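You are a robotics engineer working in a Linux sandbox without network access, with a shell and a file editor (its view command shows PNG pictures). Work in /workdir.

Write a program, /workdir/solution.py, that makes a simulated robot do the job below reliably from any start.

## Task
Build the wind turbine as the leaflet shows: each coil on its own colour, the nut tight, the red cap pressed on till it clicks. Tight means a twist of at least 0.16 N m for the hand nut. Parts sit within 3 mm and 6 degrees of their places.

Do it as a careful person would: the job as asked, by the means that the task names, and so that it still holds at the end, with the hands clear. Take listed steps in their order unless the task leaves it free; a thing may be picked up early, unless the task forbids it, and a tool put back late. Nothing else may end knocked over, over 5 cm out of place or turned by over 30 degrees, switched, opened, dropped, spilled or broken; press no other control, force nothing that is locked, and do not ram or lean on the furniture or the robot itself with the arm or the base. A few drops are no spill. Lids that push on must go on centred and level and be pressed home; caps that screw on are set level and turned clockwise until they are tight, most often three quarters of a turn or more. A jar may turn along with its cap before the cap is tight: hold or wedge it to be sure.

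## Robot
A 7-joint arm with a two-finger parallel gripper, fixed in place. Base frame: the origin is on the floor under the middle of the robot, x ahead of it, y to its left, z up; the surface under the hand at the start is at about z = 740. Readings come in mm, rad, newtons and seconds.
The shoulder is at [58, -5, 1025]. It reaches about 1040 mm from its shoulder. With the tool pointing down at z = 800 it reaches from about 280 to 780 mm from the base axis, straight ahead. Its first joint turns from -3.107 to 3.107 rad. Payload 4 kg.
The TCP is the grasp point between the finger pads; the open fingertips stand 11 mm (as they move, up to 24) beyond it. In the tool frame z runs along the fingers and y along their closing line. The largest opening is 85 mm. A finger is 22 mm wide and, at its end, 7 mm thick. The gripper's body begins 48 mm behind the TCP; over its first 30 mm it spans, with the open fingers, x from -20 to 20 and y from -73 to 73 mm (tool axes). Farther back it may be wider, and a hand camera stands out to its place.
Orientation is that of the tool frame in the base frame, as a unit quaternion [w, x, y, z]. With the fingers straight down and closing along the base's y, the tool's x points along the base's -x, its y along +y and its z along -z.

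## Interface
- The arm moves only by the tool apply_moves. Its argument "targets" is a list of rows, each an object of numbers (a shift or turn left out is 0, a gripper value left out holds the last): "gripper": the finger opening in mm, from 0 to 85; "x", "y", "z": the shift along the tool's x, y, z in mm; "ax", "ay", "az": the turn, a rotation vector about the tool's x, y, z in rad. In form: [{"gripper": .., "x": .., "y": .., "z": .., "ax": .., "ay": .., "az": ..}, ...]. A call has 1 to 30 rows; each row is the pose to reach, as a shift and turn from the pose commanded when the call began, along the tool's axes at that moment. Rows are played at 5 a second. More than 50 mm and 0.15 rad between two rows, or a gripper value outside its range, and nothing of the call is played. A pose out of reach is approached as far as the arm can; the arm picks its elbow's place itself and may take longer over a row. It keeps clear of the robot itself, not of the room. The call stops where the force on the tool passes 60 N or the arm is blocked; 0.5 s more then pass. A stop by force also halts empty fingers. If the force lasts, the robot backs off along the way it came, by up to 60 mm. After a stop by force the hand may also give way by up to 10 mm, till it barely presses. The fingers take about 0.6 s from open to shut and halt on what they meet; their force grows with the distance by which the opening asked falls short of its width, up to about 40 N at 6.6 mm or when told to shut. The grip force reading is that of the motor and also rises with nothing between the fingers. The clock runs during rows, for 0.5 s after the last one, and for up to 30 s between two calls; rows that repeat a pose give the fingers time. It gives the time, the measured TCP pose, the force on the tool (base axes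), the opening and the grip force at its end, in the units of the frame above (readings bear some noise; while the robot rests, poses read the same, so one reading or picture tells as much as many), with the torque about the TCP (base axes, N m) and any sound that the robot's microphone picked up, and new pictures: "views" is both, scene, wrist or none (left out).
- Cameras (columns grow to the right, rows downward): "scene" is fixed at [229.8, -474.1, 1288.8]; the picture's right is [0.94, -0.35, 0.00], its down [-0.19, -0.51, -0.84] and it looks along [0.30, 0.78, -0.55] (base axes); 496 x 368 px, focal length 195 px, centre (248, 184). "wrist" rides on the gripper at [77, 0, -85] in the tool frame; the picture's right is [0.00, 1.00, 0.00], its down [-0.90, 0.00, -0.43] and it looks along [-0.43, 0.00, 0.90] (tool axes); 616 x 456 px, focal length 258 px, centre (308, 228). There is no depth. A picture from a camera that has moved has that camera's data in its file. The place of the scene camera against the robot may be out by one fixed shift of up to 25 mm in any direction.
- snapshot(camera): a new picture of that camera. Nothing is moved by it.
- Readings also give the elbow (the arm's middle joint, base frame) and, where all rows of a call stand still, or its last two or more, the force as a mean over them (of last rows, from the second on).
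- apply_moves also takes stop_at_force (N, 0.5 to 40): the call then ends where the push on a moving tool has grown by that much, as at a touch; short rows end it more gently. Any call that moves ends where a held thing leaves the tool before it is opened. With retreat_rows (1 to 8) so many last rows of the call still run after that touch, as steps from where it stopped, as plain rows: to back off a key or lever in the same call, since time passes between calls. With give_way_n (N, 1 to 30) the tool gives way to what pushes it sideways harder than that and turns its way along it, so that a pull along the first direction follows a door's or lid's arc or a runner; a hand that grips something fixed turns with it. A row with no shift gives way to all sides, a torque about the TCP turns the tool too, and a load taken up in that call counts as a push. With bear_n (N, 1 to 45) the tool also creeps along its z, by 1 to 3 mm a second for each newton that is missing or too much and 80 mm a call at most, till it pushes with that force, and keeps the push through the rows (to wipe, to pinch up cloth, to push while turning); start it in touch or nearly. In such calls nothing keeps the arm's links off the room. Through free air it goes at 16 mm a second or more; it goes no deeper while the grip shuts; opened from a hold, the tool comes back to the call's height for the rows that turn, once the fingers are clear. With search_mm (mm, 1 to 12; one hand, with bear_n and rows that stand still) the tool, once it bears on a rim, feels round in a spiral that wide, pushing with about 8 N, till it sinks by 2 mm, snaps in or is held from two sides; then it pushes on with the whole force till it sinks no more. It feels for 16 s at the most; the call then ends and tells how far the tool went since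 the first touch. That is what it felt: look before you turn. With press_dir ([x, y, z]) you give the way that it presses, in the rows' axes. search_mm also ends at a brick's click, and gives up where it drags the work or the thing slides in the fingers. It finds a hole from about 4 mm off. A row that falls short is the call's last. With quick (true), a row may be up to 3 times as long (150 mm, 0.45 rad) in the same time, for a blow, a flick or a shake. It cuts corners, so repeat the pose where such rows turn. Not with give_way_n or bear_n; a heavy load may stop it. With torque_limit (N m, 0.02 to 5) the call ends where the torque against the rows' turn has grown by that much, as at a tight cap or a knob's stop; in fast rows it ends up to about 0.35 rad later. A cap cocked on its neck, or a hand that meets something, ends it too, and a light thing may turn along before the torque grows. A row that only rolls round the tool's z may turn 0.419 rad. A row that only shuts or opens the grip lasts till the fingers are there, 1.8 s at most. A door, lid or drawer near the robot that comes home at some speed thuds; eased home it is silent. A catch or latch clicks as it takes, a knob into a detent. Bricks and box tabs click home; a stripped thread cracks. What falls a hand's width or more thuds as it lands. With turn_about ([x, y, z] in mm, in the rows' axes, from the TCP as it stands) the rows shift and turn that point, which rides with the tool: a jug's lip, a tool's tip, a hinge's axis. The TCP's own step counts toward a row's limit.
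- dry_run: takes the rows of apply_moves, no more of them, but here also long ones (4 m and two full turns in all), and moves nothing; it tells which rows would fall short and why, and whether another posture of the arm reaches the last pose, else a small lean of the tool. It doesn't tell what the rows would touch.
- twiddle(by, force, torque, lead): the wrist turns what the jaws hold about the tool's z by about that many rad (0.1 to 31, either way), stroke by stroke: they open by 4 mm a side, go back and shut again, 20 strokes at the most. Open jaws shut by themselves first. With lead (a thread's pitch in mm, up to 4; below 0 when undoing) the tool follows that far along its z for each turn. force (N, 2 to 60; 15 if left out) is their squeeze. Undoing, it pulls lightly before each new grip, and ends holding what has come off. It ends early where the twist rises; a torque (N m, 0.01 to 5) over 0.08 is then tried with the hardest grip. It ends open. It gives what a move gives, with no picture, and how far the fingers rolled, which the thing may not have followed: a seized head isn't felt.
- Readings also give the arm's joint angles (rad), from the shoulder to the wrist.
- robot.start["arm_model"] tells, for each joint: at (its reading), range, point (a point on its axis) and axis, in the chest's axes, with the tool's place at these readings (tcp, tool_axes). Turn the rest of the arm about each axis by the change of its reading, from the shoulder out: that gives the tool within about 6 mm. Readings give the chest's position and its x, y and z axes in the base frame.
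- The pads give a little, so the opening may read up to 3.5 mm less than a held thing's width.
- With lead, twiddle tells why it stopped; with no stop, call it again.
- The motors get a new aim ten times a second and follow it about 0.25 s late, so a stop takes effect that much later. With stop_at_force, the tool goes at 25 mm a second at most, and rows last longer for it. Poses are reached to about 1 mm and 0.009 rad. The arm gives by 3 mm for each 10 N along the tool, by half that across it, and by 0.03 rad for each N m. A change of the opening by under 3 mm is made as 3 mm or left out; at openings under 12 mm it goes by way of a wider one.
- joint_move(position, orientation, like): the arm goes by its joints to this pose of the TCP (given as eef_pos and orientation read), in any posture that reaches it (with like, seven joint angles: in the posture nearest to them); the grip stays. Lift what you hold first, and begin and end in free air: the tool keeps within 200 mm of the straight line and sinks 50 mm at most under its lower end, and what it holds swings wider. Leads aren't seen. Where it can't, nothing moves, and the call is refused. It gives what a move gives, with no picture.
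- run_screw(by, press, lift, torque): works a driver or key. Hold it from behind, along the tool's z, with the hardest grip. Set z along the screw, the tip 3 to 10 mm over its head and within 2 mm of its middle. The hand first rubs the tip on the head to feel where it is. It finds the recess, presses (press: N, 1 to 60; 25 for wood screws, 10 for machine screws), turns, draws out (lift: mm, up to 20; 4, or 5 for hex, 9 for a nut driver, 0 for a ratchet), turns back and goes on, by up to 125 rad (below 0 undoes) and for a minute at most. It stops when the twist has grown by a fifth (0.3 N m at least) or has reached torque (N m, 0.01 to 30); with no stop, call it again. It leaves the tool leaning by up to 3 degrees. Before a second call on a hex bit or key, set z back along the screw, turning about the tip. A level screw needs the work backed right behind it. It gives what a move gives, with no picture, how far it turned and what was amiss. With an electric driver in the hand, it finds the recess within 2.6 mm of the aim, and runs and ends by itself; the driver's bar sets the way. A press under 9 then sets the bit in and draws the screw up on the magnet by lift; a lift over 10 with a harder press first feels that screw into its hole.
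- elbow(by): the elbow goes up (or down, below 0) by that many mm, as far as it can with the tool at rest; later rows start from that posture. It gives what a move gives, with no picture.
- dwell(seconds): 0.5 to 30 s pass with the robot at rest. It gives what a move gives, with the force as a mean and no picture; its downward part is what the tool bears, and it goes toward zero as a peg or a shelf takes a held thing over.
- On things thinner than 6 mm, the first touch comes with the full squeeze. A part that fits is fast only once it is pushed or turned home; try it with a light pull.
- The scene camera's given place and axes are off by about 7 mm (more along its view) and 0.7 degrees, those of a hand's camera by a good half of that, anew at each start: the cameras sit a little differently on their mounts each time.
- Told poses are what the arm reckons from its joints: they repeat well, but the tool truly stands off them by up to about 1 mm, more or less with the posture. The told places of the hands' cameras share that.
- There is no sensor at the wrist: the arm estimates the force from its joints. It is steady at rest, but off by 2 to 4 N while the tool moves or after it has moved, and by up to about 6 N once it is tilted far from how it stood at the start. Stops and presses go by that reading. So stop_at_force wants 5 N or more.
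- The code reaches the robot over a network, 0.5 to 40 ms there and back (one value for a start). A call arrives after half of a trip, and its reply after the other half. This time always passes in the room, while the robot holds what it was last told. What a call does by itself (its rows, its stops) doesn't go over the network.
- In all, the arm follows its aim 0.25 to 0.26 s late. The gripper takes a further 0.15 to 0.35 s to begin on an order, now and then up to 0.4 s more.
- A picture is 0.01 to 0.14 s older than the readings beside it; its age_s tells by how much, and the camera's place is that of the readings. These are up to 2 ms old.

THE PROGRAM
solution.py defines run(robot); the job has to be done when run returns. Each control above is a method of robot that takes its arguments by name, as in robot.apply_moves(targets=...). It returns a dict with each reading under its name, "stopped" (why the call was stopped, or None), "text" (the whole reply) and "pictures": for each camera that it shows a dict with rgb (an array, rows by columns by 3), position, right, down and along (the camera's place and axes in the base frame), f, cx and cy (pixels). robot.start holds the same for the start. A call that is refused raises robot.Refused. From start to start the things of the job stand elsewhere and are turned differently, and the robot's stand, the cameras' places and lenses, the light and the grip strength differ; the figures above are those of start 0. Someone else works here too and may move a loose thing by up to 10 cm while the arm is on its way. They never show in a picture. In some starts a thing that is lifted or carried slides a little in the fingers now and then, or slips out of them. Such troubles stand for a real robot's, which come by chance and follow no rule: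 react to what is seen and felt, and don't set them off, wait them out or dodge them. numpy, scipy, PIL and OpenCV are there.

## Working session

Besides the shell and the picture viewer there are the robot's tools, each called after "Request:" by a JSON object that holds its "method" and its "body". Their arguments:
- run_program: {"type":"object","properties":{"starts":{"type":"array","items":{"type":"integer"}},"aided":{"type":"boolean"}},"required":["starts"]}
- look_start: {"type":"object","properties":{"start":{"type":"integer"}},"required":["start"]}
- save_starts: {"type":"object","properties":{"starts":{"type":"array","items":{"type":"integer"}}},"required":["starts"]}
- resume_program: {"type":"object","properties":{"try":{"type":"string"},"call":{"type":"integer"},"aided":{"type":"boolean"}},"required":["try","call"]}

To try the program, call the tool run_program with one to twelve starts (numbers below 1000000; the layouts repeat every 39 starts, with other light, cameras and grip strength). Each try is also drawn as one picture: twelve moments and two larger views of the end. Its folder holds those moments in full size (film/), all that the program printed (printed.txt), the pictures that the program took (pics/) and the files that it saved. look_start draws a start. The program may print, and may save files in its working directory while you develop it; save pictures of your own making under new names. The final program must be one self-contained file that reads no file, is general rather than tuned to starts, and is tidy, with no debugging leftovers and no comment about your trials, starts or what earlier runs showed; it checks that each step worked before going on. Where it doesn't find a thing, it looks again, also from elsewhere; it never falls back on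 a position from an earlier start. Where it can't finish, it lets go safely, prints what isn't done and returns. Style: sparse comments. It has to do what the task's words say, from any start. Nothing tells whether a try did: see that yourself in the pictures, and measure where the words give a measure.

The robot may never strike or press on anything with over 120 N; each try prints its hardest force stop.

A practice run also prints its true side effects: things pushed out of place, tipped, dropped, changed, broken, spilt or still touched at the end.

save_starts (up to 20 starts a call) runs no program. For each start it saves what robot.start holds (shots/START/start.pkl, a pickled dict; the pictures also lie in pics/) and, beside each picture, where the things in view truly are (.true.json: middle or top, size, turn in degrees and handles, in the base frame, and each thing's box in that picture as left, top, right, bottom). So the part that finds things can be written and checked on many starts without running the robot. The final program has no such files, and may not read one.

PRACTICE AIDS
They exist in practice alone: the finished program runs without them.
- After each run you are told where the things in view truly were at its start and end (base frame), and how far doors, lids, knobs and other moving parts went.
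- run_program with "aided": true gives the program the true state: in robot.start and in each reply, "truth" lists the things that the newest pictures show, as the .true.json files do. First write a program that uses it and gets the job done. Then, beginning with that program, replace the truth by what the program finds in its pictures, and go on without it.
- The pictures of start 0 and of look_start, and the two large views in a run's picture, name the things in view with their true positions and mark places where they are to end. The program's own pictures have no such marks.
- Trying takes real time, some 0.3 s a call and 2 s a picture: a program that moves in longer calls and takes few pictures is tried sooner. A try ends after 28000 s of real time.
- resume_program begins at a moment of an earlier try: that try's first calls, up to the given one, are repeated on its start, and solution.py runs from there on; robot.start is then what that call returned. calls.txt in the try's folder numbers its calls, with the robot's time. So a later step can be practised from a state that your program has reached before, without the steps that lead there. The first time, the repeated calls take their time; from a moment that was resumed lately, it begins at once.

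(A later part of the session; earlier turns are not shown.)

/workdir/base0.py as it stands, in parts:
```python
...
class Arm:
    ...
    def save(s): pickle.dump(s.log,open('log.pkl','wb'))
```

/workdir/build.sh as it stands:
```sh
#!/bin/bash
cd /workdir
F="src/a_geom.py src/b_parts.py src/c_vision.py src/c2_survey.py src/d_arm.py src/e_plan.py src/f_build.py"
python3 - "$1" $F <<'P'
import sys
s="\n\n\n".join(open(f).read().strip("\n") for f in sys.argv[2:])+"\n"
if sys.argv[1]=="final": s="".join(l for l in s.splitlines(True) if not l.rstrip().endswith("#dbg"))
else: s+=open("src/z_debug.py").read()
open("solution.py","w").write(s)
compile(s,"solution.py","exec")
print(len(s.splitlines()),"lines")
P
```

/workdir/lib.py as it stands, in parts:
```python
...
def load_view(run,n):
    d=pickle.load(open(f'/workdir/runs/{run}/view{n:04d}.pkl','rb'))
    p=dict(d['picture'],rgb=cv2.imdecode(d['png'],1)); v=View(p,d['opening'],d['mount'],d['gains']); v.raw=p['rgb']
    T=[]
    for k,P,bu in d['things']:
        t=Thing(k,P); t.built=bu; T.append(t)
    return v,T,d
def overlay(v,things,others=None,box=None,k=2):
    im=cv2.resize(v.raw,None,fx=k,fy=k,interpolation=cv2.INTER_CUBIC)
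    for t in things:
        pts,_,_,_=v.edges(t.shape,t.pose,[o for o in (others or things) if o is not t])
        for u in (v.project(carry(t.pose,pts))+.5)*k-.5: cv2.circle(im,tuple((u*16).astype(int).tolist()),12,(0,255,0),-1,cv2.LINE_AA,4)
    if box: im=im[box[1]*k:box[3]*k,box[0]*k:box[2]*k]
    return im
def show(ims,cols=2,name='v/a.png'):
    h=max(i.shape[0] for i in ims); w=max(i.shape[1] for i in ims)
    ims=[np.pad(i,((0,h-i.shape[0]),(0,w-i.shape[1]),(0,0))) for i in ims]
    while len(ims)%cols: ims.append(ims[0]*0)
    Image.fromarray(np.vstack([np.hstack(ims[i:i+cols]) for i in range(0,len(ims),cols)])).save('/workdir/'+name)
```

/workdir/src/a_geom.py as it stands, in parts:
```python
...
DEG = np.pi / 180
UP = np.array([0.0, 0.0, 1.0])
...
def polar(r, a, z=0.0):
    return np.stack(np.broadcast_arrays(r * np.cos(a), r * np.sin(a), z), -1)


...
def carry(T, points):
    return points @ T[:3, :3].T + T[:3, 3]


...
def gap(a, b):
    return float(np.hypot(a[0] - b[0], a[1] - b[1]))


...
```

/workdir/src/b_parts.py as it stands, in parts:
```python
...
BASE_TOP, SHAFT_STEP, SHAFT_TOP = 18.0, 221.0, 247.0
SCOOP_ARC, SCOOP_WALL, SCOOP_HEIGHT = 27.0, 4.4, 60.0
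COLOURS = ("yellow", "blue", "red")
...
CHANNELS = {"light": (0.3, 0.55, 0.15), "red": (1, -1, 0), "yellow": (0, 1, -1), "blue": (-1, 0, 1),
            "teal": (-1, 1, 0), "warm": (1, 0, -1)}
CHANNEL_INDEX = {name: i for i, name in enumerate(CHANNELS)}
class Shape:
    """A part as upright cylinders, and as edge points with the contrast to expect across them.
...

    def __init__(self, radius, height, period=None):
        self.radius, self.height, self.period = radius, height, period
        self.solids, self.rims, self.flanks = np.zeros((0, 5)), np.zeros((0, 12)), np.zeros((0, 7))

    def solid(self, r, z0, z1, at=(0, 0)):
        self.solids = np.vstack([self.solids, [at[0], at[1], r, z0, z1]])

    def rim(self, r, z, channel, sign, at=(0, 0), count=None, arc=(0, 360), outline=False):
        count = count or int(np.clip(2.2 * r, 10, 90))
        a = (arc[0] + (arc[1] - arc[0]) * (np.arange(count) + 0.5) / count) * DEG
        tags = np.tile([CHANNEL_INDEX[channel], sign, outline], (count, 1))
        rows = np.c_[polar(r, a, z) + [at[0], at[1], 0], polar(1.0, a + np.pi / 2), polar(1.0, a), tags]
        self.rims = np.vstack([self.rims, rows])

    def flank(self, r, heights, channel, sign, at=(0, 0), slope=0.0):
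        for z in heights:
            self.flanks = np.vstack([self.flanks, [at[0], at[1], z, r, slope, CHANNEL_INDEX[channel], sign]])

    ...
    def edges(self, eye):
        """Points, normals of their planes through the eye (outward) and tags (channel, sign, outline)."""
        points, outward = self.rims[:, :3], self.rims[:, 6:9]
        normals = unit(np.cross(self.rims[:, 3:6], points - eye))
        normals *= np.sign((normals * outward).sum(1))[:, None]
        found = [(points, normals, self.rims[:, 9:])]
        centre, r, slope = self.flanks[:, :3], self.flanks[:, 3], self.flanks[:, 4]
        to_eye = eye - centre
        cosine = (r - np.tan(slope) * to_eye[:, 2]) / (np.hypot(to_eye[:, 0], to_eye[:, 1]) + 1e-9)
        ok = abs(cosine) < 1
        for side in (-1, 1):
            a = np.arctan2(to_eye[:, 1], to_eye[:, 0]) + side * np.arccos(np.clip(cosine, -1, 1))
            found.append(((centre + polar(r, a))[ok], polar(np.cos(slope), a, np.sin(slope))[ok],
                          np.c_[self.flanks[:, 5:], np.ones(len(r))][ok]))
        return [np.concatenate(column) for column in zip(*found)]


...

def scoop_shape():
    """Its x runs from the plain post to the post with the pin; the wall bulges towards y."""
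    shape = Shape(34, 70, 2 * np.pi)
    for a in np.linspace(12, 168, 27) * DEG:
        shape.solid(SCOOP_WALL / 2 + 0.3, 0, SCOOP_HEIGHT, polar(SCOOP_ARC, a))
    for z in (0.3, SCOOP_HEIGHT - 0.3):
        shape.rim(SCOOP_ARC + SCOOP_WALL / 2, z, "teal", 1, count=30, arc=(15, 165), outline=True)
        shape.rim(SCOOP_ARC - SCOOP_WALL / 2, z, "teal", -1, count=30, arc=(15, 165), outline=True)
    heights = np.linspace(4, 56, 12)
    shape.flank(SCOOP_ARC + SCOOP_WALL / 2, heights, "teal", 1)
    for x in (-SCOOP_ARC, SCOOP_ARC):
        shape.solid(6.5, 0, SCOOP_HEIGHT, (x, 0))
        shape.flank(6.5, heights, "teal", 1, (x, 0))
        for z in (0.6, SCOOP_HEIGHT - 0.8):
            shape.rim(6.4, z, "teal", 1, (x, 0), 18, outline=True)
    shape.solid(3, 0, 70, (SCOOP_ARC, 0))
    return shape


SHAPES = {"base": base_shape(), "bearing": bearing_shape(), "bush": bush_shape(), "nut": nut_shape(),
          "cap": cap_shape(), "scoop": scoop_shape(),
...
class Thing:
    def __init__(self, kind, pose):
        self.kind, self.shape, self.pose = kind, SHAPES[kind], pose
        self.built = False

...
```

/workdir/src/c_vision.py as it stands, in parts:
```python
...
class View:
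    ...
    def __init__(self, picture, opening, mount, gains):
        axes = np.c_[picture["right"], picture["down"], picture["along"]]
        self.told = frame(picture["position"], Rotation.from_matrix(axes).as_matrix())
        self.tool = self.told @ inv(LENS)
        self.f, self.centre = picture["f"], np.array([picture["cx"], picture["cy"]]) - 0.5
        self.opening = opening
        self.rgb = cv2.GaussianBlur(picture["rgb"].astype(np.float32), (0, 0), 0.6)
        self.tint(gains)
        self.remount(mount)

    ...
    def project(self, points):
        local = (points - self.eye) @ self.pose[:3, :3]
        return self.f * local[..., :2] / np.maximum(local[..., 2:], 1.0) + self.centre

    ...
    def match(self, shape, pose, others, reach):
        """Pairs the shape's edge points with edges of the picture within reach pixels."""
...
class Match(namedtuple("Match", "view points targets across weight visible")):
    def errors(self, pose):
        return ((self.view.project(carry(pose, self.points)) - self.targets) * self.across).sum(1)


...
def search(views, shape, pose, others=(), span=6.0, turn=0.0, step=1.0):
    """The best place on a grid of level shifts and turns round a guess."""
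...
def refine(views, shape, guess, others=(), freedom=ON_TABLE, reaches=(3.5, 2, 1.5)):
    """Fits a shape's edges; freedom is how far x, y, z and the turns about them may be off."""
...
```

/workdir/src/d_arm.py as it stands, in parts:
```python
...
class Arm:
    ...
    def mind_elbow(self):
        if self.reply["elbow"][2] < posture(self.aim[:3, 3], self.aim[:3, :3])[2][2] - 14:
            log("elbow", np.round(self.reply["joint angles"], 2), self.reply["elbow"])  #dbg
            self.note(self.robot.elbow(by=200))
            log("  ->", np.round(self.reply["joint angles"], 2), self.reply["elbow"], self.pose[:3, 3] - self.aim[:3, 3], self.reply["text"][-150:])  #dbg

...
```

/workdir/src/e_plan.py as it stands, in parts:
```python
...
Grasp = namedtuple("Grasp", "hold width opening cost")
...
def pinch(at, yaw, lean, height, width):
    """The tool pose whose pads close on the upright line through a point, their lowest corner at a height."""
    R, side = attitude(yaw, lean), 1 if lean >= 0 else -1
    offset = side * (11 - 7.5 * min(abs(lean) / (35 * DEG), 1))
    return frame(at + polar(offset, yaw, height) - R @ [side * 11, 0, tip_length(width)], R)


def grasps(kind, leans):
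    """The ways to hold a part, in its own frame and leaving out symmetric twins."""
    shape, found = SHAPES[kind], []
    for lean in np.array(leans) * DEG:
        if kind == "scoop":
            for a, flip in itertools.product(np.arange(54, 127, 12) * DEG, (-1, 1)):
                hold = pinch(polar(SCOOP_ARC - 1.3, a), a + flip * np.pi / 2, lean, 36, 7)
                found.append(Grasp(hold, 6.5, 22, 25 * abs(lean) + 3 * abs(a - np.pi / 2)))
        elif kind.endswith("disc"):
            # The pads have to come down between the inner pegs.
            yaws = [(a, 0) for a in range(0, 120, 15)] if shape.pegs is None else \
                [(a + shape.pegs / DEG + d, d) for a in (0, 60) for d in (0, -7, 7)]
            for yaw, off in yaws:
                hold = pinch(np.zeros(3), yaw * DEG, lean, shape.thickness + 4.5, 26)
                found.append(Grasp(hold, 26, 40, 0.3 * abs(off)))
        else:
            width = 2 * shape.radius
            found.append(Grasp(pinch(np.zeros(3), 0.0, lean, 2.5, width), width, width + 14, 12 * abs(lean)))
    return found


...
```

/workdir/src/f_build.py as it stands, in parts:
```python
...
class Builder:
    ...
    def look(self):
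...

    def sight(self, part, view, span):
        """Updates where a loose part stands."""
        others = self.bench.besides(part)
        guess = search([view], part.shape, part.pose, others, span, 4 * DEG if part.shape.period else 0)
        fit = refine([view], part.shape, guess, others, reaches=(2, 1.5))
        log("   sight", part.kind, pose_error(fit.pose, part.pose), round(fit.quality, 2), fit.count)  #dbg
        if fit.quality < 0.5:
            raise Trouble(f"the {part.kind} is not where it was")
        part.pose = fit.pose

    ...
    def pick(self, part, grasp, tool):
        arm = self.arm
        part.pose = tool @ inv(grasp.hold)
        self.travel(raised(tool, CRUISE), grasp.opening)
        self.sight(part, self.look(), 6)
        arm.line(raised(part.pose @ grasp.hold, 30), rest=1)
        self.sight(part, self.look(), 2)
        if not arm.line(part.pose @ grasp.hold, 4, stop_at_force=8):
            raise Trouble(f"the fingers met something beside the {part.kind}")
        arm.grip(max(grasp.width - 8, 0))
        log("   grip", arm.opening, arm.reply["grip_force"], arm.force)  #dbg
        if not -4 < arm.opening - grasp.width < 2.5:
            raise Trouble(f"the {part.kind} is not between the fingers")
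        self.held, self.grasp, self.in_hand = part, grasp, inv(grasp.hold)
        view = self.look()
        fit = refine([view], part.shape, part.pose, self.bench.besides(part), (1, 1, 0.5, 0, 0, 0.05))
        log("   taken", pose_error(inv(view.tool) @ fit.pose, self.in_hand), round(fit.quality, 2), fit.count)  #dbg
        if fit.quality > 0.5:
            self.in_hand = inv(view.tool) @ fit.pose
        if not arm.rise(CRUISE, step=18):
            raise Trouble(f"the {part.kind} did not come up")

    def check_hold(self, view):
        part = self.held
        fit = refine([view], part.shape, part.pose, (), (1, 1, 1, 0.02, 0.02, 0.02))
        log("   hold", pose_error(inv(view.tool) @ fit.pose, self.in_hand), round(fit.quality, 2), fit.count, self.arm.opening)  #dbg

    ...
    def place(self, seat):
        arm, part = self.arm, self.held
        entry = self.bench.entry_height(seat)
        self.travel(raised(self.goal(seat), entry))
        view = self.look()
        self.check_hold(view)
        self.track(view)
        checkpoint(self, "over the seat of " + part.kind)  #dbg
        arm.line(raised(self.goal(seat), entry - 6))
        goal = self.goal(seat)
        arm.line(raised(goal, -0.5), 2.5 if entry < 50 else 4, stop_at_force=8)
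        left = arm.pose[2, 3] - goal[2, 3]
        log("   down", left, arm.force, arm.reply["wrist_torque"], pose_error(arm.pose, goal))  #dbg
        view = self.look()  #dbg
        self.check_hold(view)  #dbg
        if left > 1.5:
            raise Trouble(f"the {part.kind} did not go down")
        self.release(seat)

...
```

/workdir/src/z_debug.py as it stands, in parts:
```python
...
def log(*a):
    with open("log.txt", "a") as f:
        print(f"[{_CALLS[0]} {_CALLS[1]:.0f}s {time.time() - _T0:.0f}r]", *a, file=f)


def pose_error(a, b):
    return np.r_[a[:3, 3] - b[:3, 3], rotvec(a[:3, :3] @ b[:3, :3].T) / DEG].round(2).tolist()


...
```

View /workdir/v/a.png

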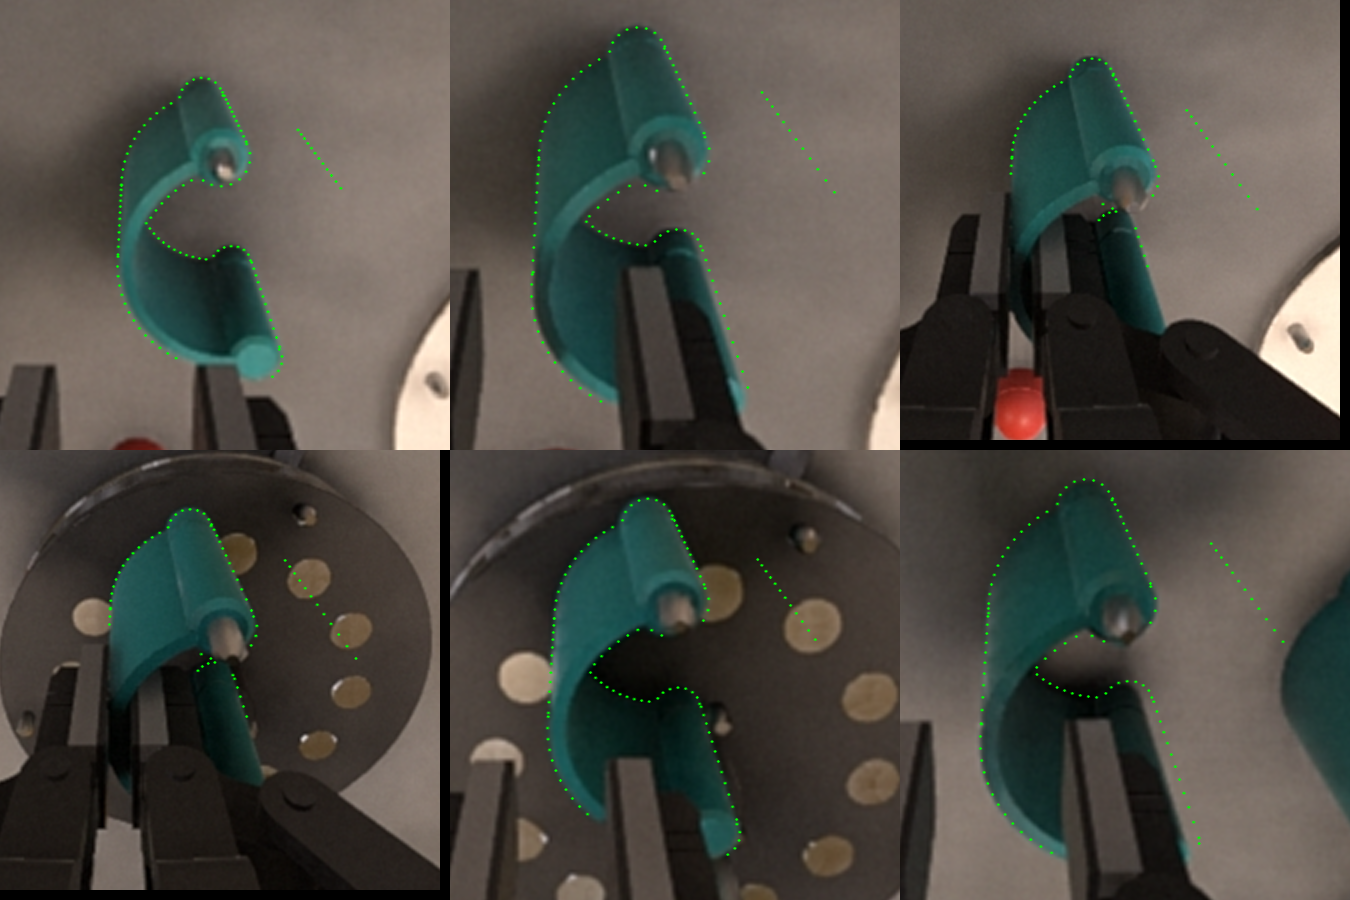

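```bash
cd /workdir && python3 - <<'E'
p='src/b_parts.py'; s=open(p).read()
s=s.replace('''"teal": (-1, 1, 0), "warm": (1, 0, -1)}''','''"teal": (-1, 1, 0), "cold": (-1, 0.45, 0), "warm": (1, 0, -1)}''')
a=s.index("def scoop_shape"); b=s.index("SHAPES = ")
s=s[:a]+s[a:b].replace('"teal"','"cold"')+s[b:]
s=s.replace('''            found.append(((centre + polar(r, a))[ok], polar(np.cos(slope), a, np.sin(slope))[ok],
                          np.c_[self.flanks[:, 5:], np.ones(len(r))][ok]))''','''            points = centre + polar(r, a)
            ok = (abs(cosine) < 1) & (points[:, 1] > self.open_side)
            found.append((points[ok], polar(np.cos(slope), a, np.sin(slope))[ok],
                          np.c_[self.flanks[:, 5:], np.ones(len(r))][ok]))''')
s=s.replace("        ok = abs(cosine) < 1\n","")
s=s.replace("    def __init__(self, radius, height, period=None):\n        self.radius, self.height, self.period = radius, height, period","    def __init__(self, radius, height, period=None, open_side=-np.inf):\n        self.radius, self.height, self.period, self.open_side = radius, height, period, open_side")
s=s.replace("Shape(34, 70, 2 * np.pi)","Shape(34, 70, 2 * np.pi, open_side=-7)")
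open(p,'w').write(s)
E
cat > t0.py <<'E'
from lib import *
ims=[]
for n in (172,174,177,182,185,188,190,192):
    v,T,d=load_view('012_start3',n)
    c=v.tool[:3,3]
    t=min([t for t in T if t.kind=='scoop'],key=lambda t:gap(t.at,c)); O=[o for o in T if o is not t]
    f=refine([v],t.shape,t.pose,O,reaches=(3,2,1.5)); e=pose_error(f.pose,t.pose); t.pose=f.pose
    m=v.match(t.shape,t.pose,O,2.5); err=-m.errors(t.pose)*np.linalg.norm(carry(t.pose,m.points)-v.eye,axis=1)/v.f
    P=m.points; r=np.hypot(P[:,0],P[:,1]); post=np.hypot(abs(P[:,0])-27,P[:,1])<6.6
    G={'outer':~post&(r>28),'inner':~post&(r<26),'pinpost':post&(P[:,0]>0),'post':post&(P[:,0]<0)}
    Z={'lo':P[:,2]<2,'mid':(P[:,2]>2)&(P[:,2]<58),'hi':P[:,2]>58}
    print(n,round(f.quality,2),f.count,e,{g+z:round(float(np.median(err[a&b])),1) for g,a in G.items() for z,b in Z.items() if (a&b).sum()>2})
    u=v.project(t.at+UP*35).astype(int)
    if n in (174,188,192): ims.append(overlay(v,[t],T,(max(u[0]-75,0),max(u[1]-75,0),u[0]+75,u[1]+75),3))
show(ims,3)
E
python3 t0.py
```

```text
172 0.69 114 [0.1, -0.03, 0.0, 0.0, 0.0, 0.11] {'outerlo': -0.5, 'outermid': -1.3, 'outerhi': -1.1, 'innerlo': 0.2, 'innerhi': 0.7, 'pinpostlo': -0.2, 'pinpostmid': -0.3, 'pinposthi': -0.1, 'postlo': 0.0, 'postmid': -0.1, 'posthi': -0.4}
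174 0.53 92 [-0.04, 0.05, 0.0, 0.0, 0.0, 1.13] {'outerlo': -0.4, 'outermid': -0.8, 'outerhi': -0.8, 'innerlo': 0.4, 'innerhi': 0.9, 'pinpostlo': 0.0, 'pinpostmid': -0.1, 'pinposthi': -0.2, 'postlo': 0.0, 'postmid': -1.1}
177 0.69 53 [-0.24, -0.3, 0.0, -0.0, -0.0, -0.43] {'outerlo': -0.7, 'outermid': -1.2, 'pinpostlo': 0.1, 'pinpostmid': -0.0, 'pinposthi': -0.7, 'postlo': 0.2, 'postmid': -0.1}
182 0.38 52 [0.32, -0.43, 0.0, 0.0, -0.0, 1.93] {'outerlo': -0.3, 'outermid': -0.1, 'pinpostlo': -0.0, 'pinpostmid': -0.1, 'pinposthi': 0.0}
185 0.27 53 [0.67, -0.62, 0.0, -0.0, -0.0, 2.57] {'outerlo': -0.0, 'outermid': -0.7, 'pinpostlo': -0.1, 'pinpostmid': -0.5, 'postmid': 0.2}
188 0.31 106 [0.48, -0.47, 0.0, 0.0, 0.0, 2.57] {'outerlo': 0.6, 'outermid': -0.6, 'outerhi': 0.0, 'innerhi': 0.0, 'pinpostlo': -0.9, 'pinpostmid': -1.1, 'pinposthi': 0.1, 'postlo': -1.3, 'postmid': -0.3}
190 0.56 115 [0.06, -0.45, 0.0, 0.0, 0.0, -0.12] {'outerlo': -1.1, 'outermid': -1.3, 'outerhi': -0.9, 'innerlo': -0.6, 'innerhi': 0.3, 'pinpostlo': -0.3, 'pinpostmid': -0.3, 'pinposthi': -0.1, 'postlo': -0.1, 'postmid': -0.3, 'posthi': -0.0}
192 0.46 101 [-0.69, 0.06, 0.0, 0.0, 0.0, 2.2] {'outerlo': -0.4, 'outermid': -0.7, 'outerhi': 0.0, 'innerlo': -0.3, 'innerhi': 0.9, 'pinpostlo': -0.2, 'pinpostmid': -0.1, 'pinposthi': -0.1, 'postlo': -0.4}
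```

View /workdir/v/a.png

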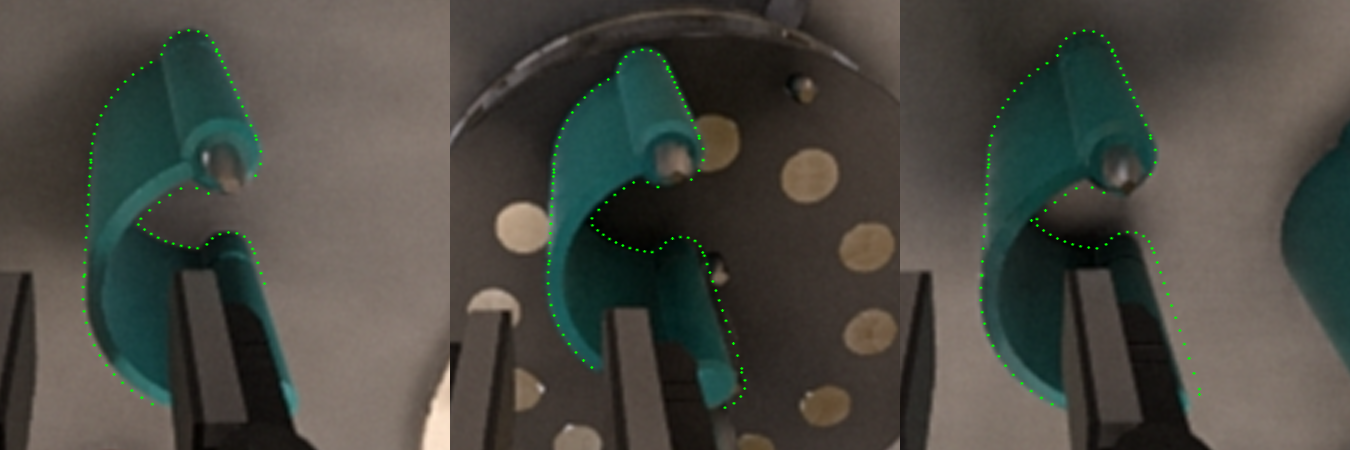

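```bash
cd /workdir && cat > t0.py <<'E'
from lib import *
import lib
V=[]
for n in (172,174,177,182,185,188,190,192):
    v,T,d=load_view('012_start3',n)
    t=min([t for t in T if t.kind=='scoop'],key=lambda t:gap(t.at,v.tool[:3,3])); V.append((v,t,[o for o in T if o is not t]))
def mk(ro,ri,rp):
    shape = Shape(34, 70, 2 * np.pi,-7)
    for a in np.linspace(12, 168, 40) * DEG: shape.solid((ro-ri) / 2 + 0.3, 0, SCOOP_HEIGHT, polar((ro+ri)/2, a))
    for z in (0.1, SCOOP_HEIGHT - 0.1):
        shape.rim(ro, z, "cold", 1, count=30, arc=(15, 165), outline=True)
        shape.rim(ri, z, "cold", -1, count=30, arc=(15, 165), outline=True)
    heights = np.linspace(4, 56, 12)
    shape.flank(ro, heights, "cold", 1)
    for x in (-SCOOP_ARC, SCOOP_ARC):
        shape.solid(rp, 0, SCOOP_HEIGHT, (x, 0)); shape.flank(rp, heights, "cold", 1, (x, 0))
        for z in (0.3, SCOOP_HEIGHT - 0.5): shape.rim(rp-.1, z, "cold", 1, (x, 0), 18, outline=True)
    shape.solid(3, 0, 70, (SCOOP_ARC, 0))
    return shape
def ev(sh):
    F=[refine([v],sh,t.pose,O,(2,2,0.5,0,0,.05),reaches=(2.5,2,1.5)) for v,t,O in V]
    return round(np.mean([f.quality for f in F]),3),[round(f.quality,2) for f in F],[pose_error(f.pose,t.pose)[5] for f,(v,t,O) in zip(F,V)]
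for g in (0.45,0.7,0.85,1.0):
    for v,_,_ in V: v.channels[CHANNEL_INDEX['cold']]=v.rgb@np.float32([-1,g,0])
    for dims in ((28.5,25.5,6.5),(28.2,25.5,6.5),(28.0,25.8,6.5),(28.0,25.3,6.3),(27.7,25.3,6.5)):
        print(g,dims,*ev(mk(*dims)))
E
python3 t0.py | sed 's/np.float64//g; s/np.float32//g'
```

```text
0.45 (28.5, 25.5, 6.5) 0.578 [(0.81), (0.76), (0.76), (0.37), (0.25), (0.4), (0.75), (0.53)] [0.11, 0.84, -0.41, 0.22, 0.68, 0.48, -0.16, 0.2]
0.45 (28.2, 25.5, 6.5) 0.617 [(0.82), (0.82), (0.77), (0.42), (0.31), (0.43), (0.77), (0.6)] [0.12, 0.4, -0.4, -0.16, 0.97, -0.04, -0.16, -0.42]
0.45 (28.0, 25.8, 6.5) 0.614 [(0.79), (0.8), (0.78), (0.43), (0.3), (0.45), (0.75), (0.6)] [0.15, 0.22, -0.38, -0.35, 0.66, -0.14, -0.17, -0.72]
0.45 (28.0, 25.3, 6.3) 0.642 [(0.84), (0.86), (0.84), (0.45), (0.29), (0.48), (0.77), (0.62)] [0.15, 0.04, -0.33, -0.48, 0.43, -0.24, -0.16, -0.87]
0.45 (27.7, 25.3, 6.5) 0.61 [(0.82), (0.82), (0.75), (0.42), (0.28), (0.41), (0.76), (0.6)] [0.11, 0.01, -0.34, -0.49, 0.13, -0.25, -0.18, -0.93]
0.7 (28.5, 25.5, 6.5) 0.716 [(0.86), (0.85), (0.81), (0.68), (0.57), (0.59), (0.77), (0.59)] [0.12, 0.62, -0.41, -0.08, -0.11, 0.27, -0.14, 0.33]
0.7 (28.2, 25.5, 6.5) 0.725 [(0.86), (0.84), (0.81), (0.68), (0.56), (0.63), (0.77), (0.63)] [0.11, 0.24, -0.44, -0.29, -0.36, 0.1, -0.18, -0.32]
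0.7 (28.0, 25.8, 6.5) 0.707 [(0.86), (0.82), (0.82), (0.67), (0.53), (0.58), (0.75), (0.62)] [0.08, 0.1, -0.46, -0.34, -0.5, -0.0, -0.18, -0.78]
0.7 (28.0, 25.3, 6.3) 0.749 [(0.88), (0.87), (0.86), (0.7), (0.59), (0.63), (0.78), (0.67)] [0.12, -0.04, -0.41, -0.39, -0.38, 0.02, -0.21, -0.95]
0.7 (27.7, 25.3, 6.5) 0.709 [(0.86), (0.83), (0.76), (0.66), (0.55), (0.59), (0.77), (0.65)] [0.09, -0.11, -0.41, -0.42, -0.59, 0.05, -0.22, -1.03]
0.85 (28.5, 25.5, 6.5) 0.762 [(0.85), (0.82), (0.79), (0.79), (0.75), (0.76), (0.74), (0.6)] [0.12, 0.4, -0.42, 0.08, 0.01, 0.21, 0.08, 0.51]
0.85 (28.2, 25.5, 6.5) 0.77 [(0.86), (0.82), (0.82), (0.81), (0.77), (0.72), (0.75), (0.6)] [0.1, 0.16, -0.48, -0.12, -0.39, 0.2, -0.11, -0.08]
0.85 (28.0, 25.8, 6.5) 0.748 [(0.85), (0.81), (0.81), (0.79), (0.7), (0.69), (0.72), (0.61)] [0.06, 0.07, -0.48, -0.22, -0.65, 0.19, -0.18, -0.59]
0.85 (28.0, 25.3, 6.3) 0.795 [(0.87), (0.84), (0.89), (0.85), (0.77), (0.73), (0.75), (0.66)] [0.08, -0.08, -0.47, -0.27, -0.73, 0.2, -0.21, -0.89]
0.85 (27.7, 25.3, 6.5) 0.759 [(0.84), (0.81), (0.8), (0.81), (0.72), (0.71), (0.74), (0.64)] [0.04, -0.18, -0.45, -0.44, -1.12, 0.04, -0.25, -1.05]
1.0 (28.5, 25.5, 6.5) 0.76 [(0.82), (0.74), (0.78), (0.87), (0.8), (0.85), (0.63), (0.59)] [0.15, 0.33, -0.39, 0.0, -0.09, 0.17, 0.43, 0.51]
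1.0 (28.2, 25.5, 6.5) 0.765 [(0.82), (0.73), (0.77), (0.88), (0.87), (0.79), (0.66), (0.6)] [0.11, 0.11, -0.42, -0.08, -0.3, 0.12, 0.13, -0.07]
1.0 (28.0, 25.8, 6.5) 0.747 [(0.81), (0.7), (0.77), (0.85), (0.83), (0.76), (0.67), (0.58)] [0.1, 0.01, -0.49, -0.1, -0.56, 0.1, -0.11, -0.43]
1.0 (28.0, 25.3, 6.3) 0.786 [(0.82), (0.77), (0.83), (0.91), (0.85), (0.78), (0.7), (0.62)] [0.1, -0.22, -0.49, -0.13, -0.65, 0.09, -0.18, -0.87]
1.0 (27.7, 25.3, 6.5) 0.752 [(0.82), (0.74), (0.76), (0.87), (0.77), (0.75), (0.69), (0.61)] [0.03, -0.32, -0.49, -0.18, -1.02, 0.01, -0.31, -1.12]
```

```bash
cd /workdir && python3 - <<'E'
p='src/b_parts.py'; s=open(p).read()
s=s.replace('''"teal": (-1, 1, 0), "cold": (-1, 0.45, 0), "warm"''','''"teal": (-1, 0.85, 0), "warm"''').replace('"cold"','"teal"')
s=s.replace("SCOOP_ARC, SCOOP_WALL, SCOOP_HEIGHT = 27.0, 4.4, 60.0","SCOOP_ARC, SCOOP_HEIGHT = 27.0, 60.0")
a=s.index("    for a in np.linspace(12, 168, 27)"); b=s.index("    shape.solid(3, 0, 70")
s=s[:a]+'''    for a in np.linspace(12, 168, 32) * DEG:
        shape.solid(1.8, 0, SCOOP_HEIGHT, polar(26.85, a))
    for z in (0.1, SCOOP_HEIGHT - 0.1):
        shape.rim(28.3, z, "teal", 1, count=30, arc=(15, 165), outline=True)
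        shape.rim(25.4, z, "teal", -1, count=30, arc=(15, 165), outline=True)
    heights = np.linspace(4, 56, 12)
    shape.flank(28.3, heights, "teal", 1)
    for x in (-SCOOP_ARC, SCOOP_ARC):
        shape.solid(6.3, 0, SCOOP_HEIGHT, (x, 0))
        shape.flank(6.3, heights, "teal", 1, (x, 0))
        for z in (0.3, SCOOP_HEIGHT - 0.5):
            shape.rim(6.2, z, "teal", 1, (x, 0), 18, outline=True)
'''+s[b:]
open(p,'w').write(s)
p='src/e_plan.py'; s=open(p).read()
a=s.index("            # The pads have to come down"); b=s.index("        else:\n            width")
s=s[:a]+'''            # The pads have to come down between the inner pegs.
            ways = [(a, 0, 0) for a in range(0, 120, 15)] if shape.pegs is None else \\
                [(0, 0, 0), (-6, 0, 2), (6, 0, 2), (60, -1.3, 0)]
            for turn, shift, cost in ways:
                yaw = turn * DEG + (shape.pegs or 0)
                found.append(Grasp(pinch(polar(shift, yaw), yaw, lean, shape.thickness + 5.5, 26), 26, 40, cost))
'''+s[b:]
s=s.replace("Grasp(hold, 6.5, 22,","Grasp(hold, 6, 22,")
open(p,'w').write(s)
p='src/f_build.py'; s=open(p).read()
s=s.replace("def sight(self, part, view, span):","def sight(self, part, views, span):")
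s=s.replace("guess = search([view], part.shape, part.pose, others, span,","guess = search(views, part.shape, part.pose, others, span,").replace("fit = refine([view], part.shape, guess, others, reaches=(2, 1.5))","fit = refine(views, part.shape, guess, others, reaches=(2, 1.5))")
s=s.replace("        self.sight(part, self.look(), 6)\n","        views = [self.look()]\n        self.sight(part, views, 6)\n").replace("self.sight(part, self.look(), 2)","self.sight(part, views + [self.look()], 1)")
s=s.replace("        view = self.look()  #dbg\n        self.check_hold(view)  #dbg\n        if left > 1.5:\n","        if left > 1.5:\n            self.check_hold(self.look())  #dbg\n")
open(p,'w').write(s)
E
./build.sh; sed -n 186,190p runs/012_start3/calls.txt; ls states | sort -n | tail -3
```

```text
1342 lines
186 385.3 s apply_moves
187 386.6 s apply_moves
188 387.4 s apply_moves
189 394.0 s apply_moves
190 394.7 s apply_moves
345.5_589_199_876.pkl
379.9_623_199_871.pkl
387.4_624_199_898.pkl
```

Request:
{"method": "resume_program", "body": {"try": "012_start3", "call": 188, "aided": true}}

```text
start 3: the program ran to its end; ended at 714 s after 160 calls; force stops 0; side effects: wind nut is still touched; picture: runs/013_start3/film.png
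truly, at the start (base frame, mm): turbine base middle [597.0, 150.0, 864.0], turned -90.0 degrees; red coil middle [365.0, 389.0, 748.0], turned 159.0 degrees; yellow coil middle [381.0, 308.0, 748.0], turned -52.0 degrees; blue coil middle [461.0, 226.0, 748.0], turned -79.0 degrees; red coil middle [431.0, 406.0, 748.0], turned -162.0 degrees; yellow coil middle [441.0, 105.0, 748.0], turned 20.0 degrees; blue coil middle [459.0, 302.0, 748.0], turned -79.0 degrees; ball bearing middle [348.0, 118.0, 746.0], turned 131.0 degrees; magnet disc middle [605.0, 360.0, 753.0], turned -73.0 degrees; wind scoop middle [375.0, 10.0, 775.0], turned -43.0 degrees; wind scoop middle [390.0, -92.0, 775.0], turned -78.0 degrees; wind scoop middle [437.0, -227.0, 775.0], turned 171.0 degrees; wind scoop middle [455.0, 24.0, 775.0], turned -105.0 degrees; wind scoop middle [459.0, -130.0, 775.0], turned -92.0 degrees; wind scoop middle [547.0, -262.0, 775.0], turned -162.0 degrees; pegged disc middle [609.0, -93.0, 751.0], turned -34.0 degrees
truly, at the end (base frame, mm): turbine base middle [597.0, 150.0, 864.0], turned -90.0 degrees; magnet disc middle [590.0, 150.0, 793.0], turned -120.0 degrees; wind scoop middle [553.0, 116.0, 888.0], turned -150.0 degrees; wind scoop middle [638.0, 136.0, 888.0], turned -30.0 degrees; wind scoop middle [601.0, 102.0, 823.0], turned -90.0 degrees; wind scoop middle [541.0, 165.0, 823.0], turned 150.0 degrees; pegged disc middle [590.0, 151.0, 859.0], turned 150.0 degrees; cover disc middle [590.0, 150.0, 924.0], turned 30.0 degrees; ball bearing middle [590.0, 150.0, 942.0], turned 139.0 degrees; brass collar middle [590.0, 150.0, 954.0], turned -75.0 degrees; hand nut middle [590.0, 150.0, 976.0], turned 64.0 degrees; rain cap middle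 [652.0, -265.0, 750.0], turned 101.0 degrees; leaflet middle [899.0, 75.0, 873.0], turned -83.0 degrees
Not done: the nut did not go down
```

```bash
cd /workdir && cat > lg.sh <<'E'
#!/bin/bash
R=${1:-$(ls -d /workdir/runs/* | tail -1)}; echo $R; grep -vE ' pic |^chest|  ->| elbow |CHECKPOINT over' $R/log.txt | cut -c1-170
E
chmod +x lg.sh; sed -i 's/, self.reply\["text"\]\[-150:\])  #dbg/)  #dbg/' src/d_arm.py; ./lg.sh
```

```text
/workdir/runs/013_start3
[188 0s 521r] resumed from /workdir/states/387.4_624_199_898.pkl 387.4 [624.3, 198.6, 898.0]
[188 0s 521r] CHECKPOINT before scoop
[188 0s 523r] choose scoop 6.7 82 options
[188 0s 523r] travel 22 rows to [435.09 -18.3  882.98 -86.26  -0.  ]
[190 395s 533r]    sight scoop [-0.01, 0.11, 0.0, 0.0, 0.0, -0.23] 0.79 116
[192 397s 536r]    sight scoop [-0.08, -0.08, 0.0, 0.0, 0.0, 0.12] 0.77 210
[194 401s 541r]    grip 5.9 39.0 [-0.4 -0.3  0.9]
[195 402s 543r]    taken [0.25, -0.1, 0.05, 0.0, -0.0, -0.22] 0.65 55
[196 403s 547r] travel 39 rows to [495.77  18.21 872.72 119.33  -0.  ]
[199 414s 568r]    hold [0.43, -0.04, -0.07, 0.18, 0.03, -0.23] 0.91 56 5.9
[199 414s 569r]    track magnet disc [0.04, -0.02, -0.16, 0.0, 0.0, -0.01] 0.87 73
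[201 417s 577r]    down -0.2716733166415679 [ 0.  -2.4  4.3] [0.34, 0.13, 0.16] [-0.46, -0.25, -0.27, -0.02, -0.16, -0.02]
[204 421s 585r]    placed scoop [-0.74, -0.23, 0.37, 0.0, 0.0, 0.17] 0.89 106
[204 421s 585r] CHECKPOINT before scoop
[204 421s 586r] choose scoop 7.4 63 options
[205 424s 589r] travel 40 rows to [ 407.5     2.07  882.98 -118.77   -0.  ]
[208 434s 600r]    sight scoop [-0.01, -0.37, 0.0, 0.0, 0.0, -0.38] 0.79 117
[210 436s 602r]    sight scoop [0.05, 0.02, 0.0, 0.0, 0.0, 0.16] 0.76 211
[212 440s 607r]    grip 5.9 39.4 [ 1.3 -0.9  2.2]
[213 441s 609r]    taken [0.31, -0.14, 0.1, 0.0, 0.0, -1.27] 0.73 55
[215 444s 615r] travel 9 rows to [ 563.13    9.67  872.61 -113.2     0.  ]
[217 448s 621r]    hold [0.29, -0.09, 0.01, 0.08, -0.03, -0.2] 0.88 55 5.9
[217 448s 621r]    track magnet disc [-0.06, 0.25, -0.03, 0.0, 0.0, -0.01] 0.79 73
[219 451s 628r]    down 0.20294418015168958 [0.5 0.  3.2] [-0.13, 0.02, 0.07] [0.14, 0.08, 0.2, -0.15, 0.07, -0.11]
[222 454s 636r]    placed scoop [0.04, 0.0, 0.42, 0.0, 0.0, 0.03] 0.83 108
[222 454s 636r] CHECKPOINT before pegged disc
[222 454s 636r] choose pegged disc 8.0 4 options
[222 454s 636r] travel 9 rows to [557.72 -10.47 859.03 -83.6   35.  ]
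[224 458s 640r]    sight pegged disc [0.26, -0.36, 0.0, 0.0, 0.0, -0.12] 1.0 140
[226 460s 643r]    sight pegged disc [-0.0, -0.14, 0.0, -0.0, -0.0, 0.02] 0.97 293
[228 464s 649r]    grip 26.0 39.9 [0.9 0.2 0.7]
[229 465s 651r]    taken [0.52, 0.28, -0.63, -0.07, -0.0, -0.1] 1.0 142
[230 467s 656r] travel 34 rows to [ 552.8    16.47 1033.31   73.15   35.  ]
[233 477s 677r]    hold [-0.0, 0.01, -0.06, 0.03, 0.02, -0.0] 0.93 141 26.0
[233 477s 677r]    track magnet disc [-0.8, 0.17, -0.03, 0.0, 0.0, 0.17] 0.91 44
[236 486s 745r]    down 0.06332714384620886 [ 1.  -3.5  0.3] [0.1, -0.1, -0.09] [0.94, 0.32, 0.06, -0.24, -0.02, -0.27]
[239 490s 760r]    placed pegged disc [0.66, 0.47, 0.37, 0.0, 0.0, 0.01] 0.96 100
[239 490s 760r] CHECKPOINT before scoop
[239 490s 761r] choose scoop 5.3 72 options
[240 492s 764r] travel 21 rows to [445.97 -32.78 882.98  23.42  -0.  ]
[242 498s 770r]    sight scoop [0.34, 0.08, 0.0, 0.0, 0.0, 0.58] 0.93 113
[244 500s 773r]    sight scoop [0.03, -0.22, 0.0, 0.0, 0.0, -0.26] 0.9 207
[246 504s 778r]    grip 5.9 38.9 [ 0.6 -2.1  1.3]
[247 505s 780r]    taken [-0.21, 0.04, 0.01, -0.0, 0.0, 0.53] 0.95 63
[248 507s 784r] travel 19 rows to [ 541.58   21.48  937.46 -111.04    0.  ]
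[250 512s 796r]    hold [-0.31, -0.03, 0.0, 0.03, -0.5, -0.04] 0.85 63 5.9
[250 512s 796r]    track pegged disc [0.35, -0.24, 0.35, 0.0, 0.0, 0.01] 1.0 63
[252 515s 802r]    down -0.37761383098904844 [ 0.8 -0.7  1. ] [0.16, -0.05, -0.01] [0.13, -0.14, -0.38, 0.19, -0.06, 0.18]
[255 519s 809r]    placed scoop [-0.01, -0.36, -0.18, 0.0, 0.0, 0.72] 0.9 48
[255 519s 809r] CHECKPOINT before scoop
[255 519s 810r] choose scoop 7.8 55 options
[255 519s 810r] travel 15 rows to [355.9  -14.61 882.98 -63.79  -0.  ]
[257 524s 817r]    sight scoop [0.19, 0.16, 0.0, 0.0, 0.0, -0.25] 0.83 115
[259 527s 820r]    sight scoop [-0.05, -0.07, 0.0, 0.0, 0.0, 0.19] 0.81 210
[261 530s 824r]    grip 5.9 39.9 [0.8 0.1 0.1]
[262 531s 826r]    taken [0.43, 0.45, 0.09, -0.0, -0.0, -0.05] 0.83 62
[263 533s 829r] travel 13 rows to [603.42  14.17 937.89 -44.3   -0.  ]
[265 537s 837r]    hold [-0.14, 0.14, 0.22, -0.12, -0.22, -0.13] 0.98 63 5.9
[265 537s 837r]    track pegged disc [0.9, -0.16, 0.21, 0.0, 0.0, -0.08] 0.81 69
[267 540s 849r]    down 0.08197086132895492 [ 0.3 -1.8  3. ] [0.16, -0.01, -0.04] [0.43, 0.29, 0.08, -0.39, 0.13, 0.08]
[270 544s 863r]    placed scoop [0.1, 0.06, -0.22, 0.0, 0.0, 0.24] 0.9 29
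[270 544s 863r] CHECKPOINT before scoop
[270 544s 864r] choose scoop 8.6 23 options
[270 544s 864r] travel 29 rows to [326.02   3.52 882.98 132.3   -0.  ]
[272 552s 874r]    sight scoop [0.07, -0.04, 0.0, 0.0, 0.0, 0.78] 0.86 112
[274 554s 877r]    sight scoop [-0.05, 0.12, 0.0, 0.0, 0.0, -0.29] 0.85 207
[276 558s 882r]    grip 5.9 39.2 [ 0.9 -1.7  1.2]
[277 559s 885r]    taken [0.05, 0.05, 0.08, 0.0, -0.0, 0.36] 0.88 63
[278 560s 888r] travel 18 rows to [511.57  11.58 938.09  18.61  -0.  ]
[280 565s 898r]    hold [-0.18, -0.04, 0.27, 0.23, -0.31, 0.08] 0.76 63 5.9
[280 565s 898r]    track pegged disc [-0.61, 0.17, 0.06, 0.0, 0.0, 0.18] 1.0 45
[282 568s 908r]    down -0.5615406774435314 [0.4 0.1 3.6] [0.01, 0.06, 0.18] [0.07, 0.28, -0.56, 0.02, -0.18, 0.12]
[285 572s 917r]    placed scoop [0.23, 0.23, -0.14, 0.0, 0.0, 0.41] 0.92 59
[285 572s 917r] CHECKPOINT before cover disc
[285 572s 917r] choose cover disc 6.9 5 options
[285 572s 917r] travel 24 rows to [ 752.49   51.67  859.03 -145.62   35.  ]
[287 579s 924r]    sight cover disc [0.68, 1.0, 0.0, 0.0, 0.0, -0.14] 1.0 142
[289 581s 927r]    sight cover disc [0.06, -0.06, 0.0, 0.0, 0.0, -0.01] 0.98 296
[291 585s 932r]    grip 25.2 40.6 [2.3 0.6 0.6]
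[292 586s 934r]    taken [-0.11, 0.21, -0.03, -0.27, 0.0, -0.38] 0.96 135
[293 588s 938r] travel 19 rows to [ 550.95   14.9  1034.03  -90.36   35.  ]
[295 594s 950r]    hold [-0.2, 0.17, -0.3, 0.09, -0.31, -0.08] 0.8 135 25.2
[295 594s 950r]    track pegged disc [0.0, 0.0, 0.0, 0.0, 0.0, 0.0] 0.0 6
[297 599s 981r]    down -0.25113266695132097 [ 1.1 -2.1  0.4] [0.44, 0.25, 0.1] [0.75, 0.03, -0.25, -0.08, 0.01, 0.24]
[300 603s 1000r]    placed cover disc [0.97, -0.89, 0.61, 0.0, 0.0, 0.18] 0.79 116
[300 603s 1000r] CHECKPOINT before bearing
[300 603s 1000r] choose bearing 11.3 1 options
[300 603s 1003r] travel 39 rows to [584.34  58.27 850.79  71.73  35.  ]
[303 616s 1020r]    sight bearing [0.09, 1.75, 0.0, 0.0, 0.0, 0.0] 1.0 56
[305 619s 1023r]    sight bearing [-0.12, 0.03, 0.0, 0.0, 0.0, 0.0] 0.96 112
[307 623s 1028r]    grip 29.1 40.5 [-0.4 -1.1  1.7]
[308 624s 1030r]    taken [0.15, 0.3, 0.08, -0.0, 0.0, -0.0] 0.92 56
[309 625s 1037r] travel 45 rows to [ 545.55   15.15 1026.03 -135.14   35.  ]
[312 640s 1063r]    hold [-0.03, 0.04, 0.33, -0.03, 0.5, 0.02] 0.93 56 29.1
[312 640s 1063r]    track cover disc [0.45, 0.12, 0.09, 0.0, 0.0, 0.26] 0.99 76
[314 644s 1106r]    down 0.2914027856119219 [-1.7 -4.7  4.7] [0.23, 0.24, 0.31] [-0.33, -1.11, 0.29, 0.07, 0.08, 0.04]
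[317 648s 1131r]    placed bearing [-0.01, -0.38, -0.25, 0.0, 0.0, -0.0] 0.98 44
[317 648s 1131r] CHECKPOINT before bush
[317 648s 1131r] choose bush 8.1 2 options
[317 648s 1131r] travel 44 rows to [395.81  29.77 849.21 130.23  -0.  ]
[320 660s 1142r]    sight bush [-0.46, 0.27, 0.0, 0.0, 0.0, 0.0] 0.82 63
[322 662s 1145r]    sight bush [-0.15, -0.0, 0.0, 0.0, 0.0, 0.0] 0.77 126
[324 666s 1150r]    grip 21.3 39.8 [ 0.8 -1.4  1.3]
[325 667s 1152r]    taken [-0.02, 0.43, -0.01, 0.0, -0.0, -0.0] 0.59 41
[327 670s 1159r] travel 45 rows to [ 551.61   15.71 1024.39 -135.43    0.  ]
[330 682s 1183r]    hold [-0.2, 0.17, -0.09, 0.15, 0.03, -0.0] 0.36 41 21.3
[330 682s 1183r]    track cover disc [-0.11, 0.04, -0.49, 0.0, 0.0, -0.0] 1.0 70
[332 687s 1207r]    down -0.15137725323938866 [ 0.9 -2.2  1. ] [0.26, 0.16, -0.08] [-0.35, -0.5, -0.15, 0.04, -0.1, -0.15]
[335 690s 1219r]    placed bush [0.15, 0.45, -0.01, 0.0, 0.0, -0.0] 0.52 36
[335 690s 1219r] CHECKPOINT before nut
[335 690s 1219r] choose nut 4.0 1 options
[335 690s 1219r] travel 17 rows to [632.52 -34.41 848.6   34.41  -0.  ]
[337 695s 1226r]    sight nut [-0.5, 0.05, 0.0, 0.0, 0.0, 0.0] 0.86 57
[339 697s 1229r]    sight nut [0.03, 0.02, 0.0, 0.0, 0.0, 0.0] 0.72 114
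[341 702s 1235r]    grip 31.1 39.9 [-0.5 -0.4  1.5]
[342 703s 1237r]    taken [-0.26, 0.32, -0.05, 0.0, 0.0, -0.0] 0.49 33
[343 704s 1241r] travel 20 rows to [ 551.23   15.75 1023.3  -135.47   -0.  ]
[345 710s 1251r]    hold [-0.82, 0.15, 0.07, -0.01, 0.33, -0.0] 0.53 34 31.1
[345 710s 1251r]    track cover disc [0.14, 0.1, -0.1, 0.0, 0.0, 0.0] 1.0 67
[347 714s 1281r] SHORT stopped in row 13: the force on the tool changed by as much as was asked; the commanded pose now lies on the row's line, as far along as the tool g
[347 714s 1281r]    down 8.14534409910641 [ 1.3 -1.   0.9] [0.22, -0.23, 0.1] [0.07, -0.15, 8.15, 0.0, -0.08, -0.0]
[348 714s 1294r]    hold [-0.37, 0.22, -0.13, 0.03, 0.02, -0.0] 0.8 33 31.1
[348 714s 1294r] TROUBLE the nut did not go down
```

```bash
cd /workdir
python3 - <<'E'
from PIL import Image
im=Image.open('runs/013_start3/film.png'); im.crop((0,600,1280,1000)).save('v/a.png')
E
tail -2 runs/013_start3/replies.txt | cut -c1-1000; tail -14 runs/013_start3/calls.txt; ls states | sort -n | tail -3
```

```text
347 apply_moves {'targets': 13, 'stop_at_force': 8} clock: 713.5 | eef_pos: [590.1, 149.5, 994.2] | orientation: [0.001, -0.502, 0.865, 0.0] | ft_force: [1.3, -1.0, 0.9] | wrist_torque: [0.22, -0.23, 0.1] | grip_width: 31.1 | grip_force: 40.4 | joint angles: [0.599, 0.661, 0.642, 1.182, -0.382, 1.415, -2.093] | elbow: [279.8, 142.0, 1355.2] | joints allow a turn about the tool's z of: [1.222, -5.934] | chest position: [0.1, -0.2, 1025.0] | chest axes: [[1.0, 0.0, 0.0], [0.0, 1.0, 0.0], [0.0, 0.0, 1.0]] | stopped in row 13: the force on the tool changed by as much as was asked; the commanded pose now lies on the row's line, as far along as the tool got
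348 apply_moves {'targets': 1, 'views': 'wrist'} clock: 714.3 | eef_pos: [590.1, 149.4, 994.2] | orientation: [0.001, -0.502, 0.865, 0.0] | ft_force: [3.7, -0.7, 0.6] | mean force: [2.82, -0.66, 0.68] | wrist_torque: [0.23, -0.24, 0.1] | grip_width: 31.1 | grip_force: 40.4 | joint angles: [0.599, 0.66, 0.642, 1.183, -0.382, 1.412, -2.093] | elbow: [278.8, 142.0, 1355.0] | joints allow a turn about the tool's z of: [1.222, -5.934] | chest position: [0.2, -0.2, 1025.0] | chest axes: [[1.0, 0.0, -0.0001], [0.0, 1.0, 0.0], [0.0001, 0.0, 1.0]]
335 690.4 s apply_moves
336 694.5 s apply_moves
337 695.3 s apply_moves
338 696.7 s apply_moves
339 697.4 s apply_moves
340 699.6 s apply_moves
341 701.8 s apply_moves
342 702.6 s apply_moves
343 704.1 s apply_moves
344 708.8 s apply_moves
345 709.6 s apply_moves
346 710.4 s apply_moves
347 713.5 s apply_moves
348 714.3 s apply_moves
681.8_590_150_1024.pkl
690.4_590_149_1044.pkl
709.6_589_149_1024.pkl
```

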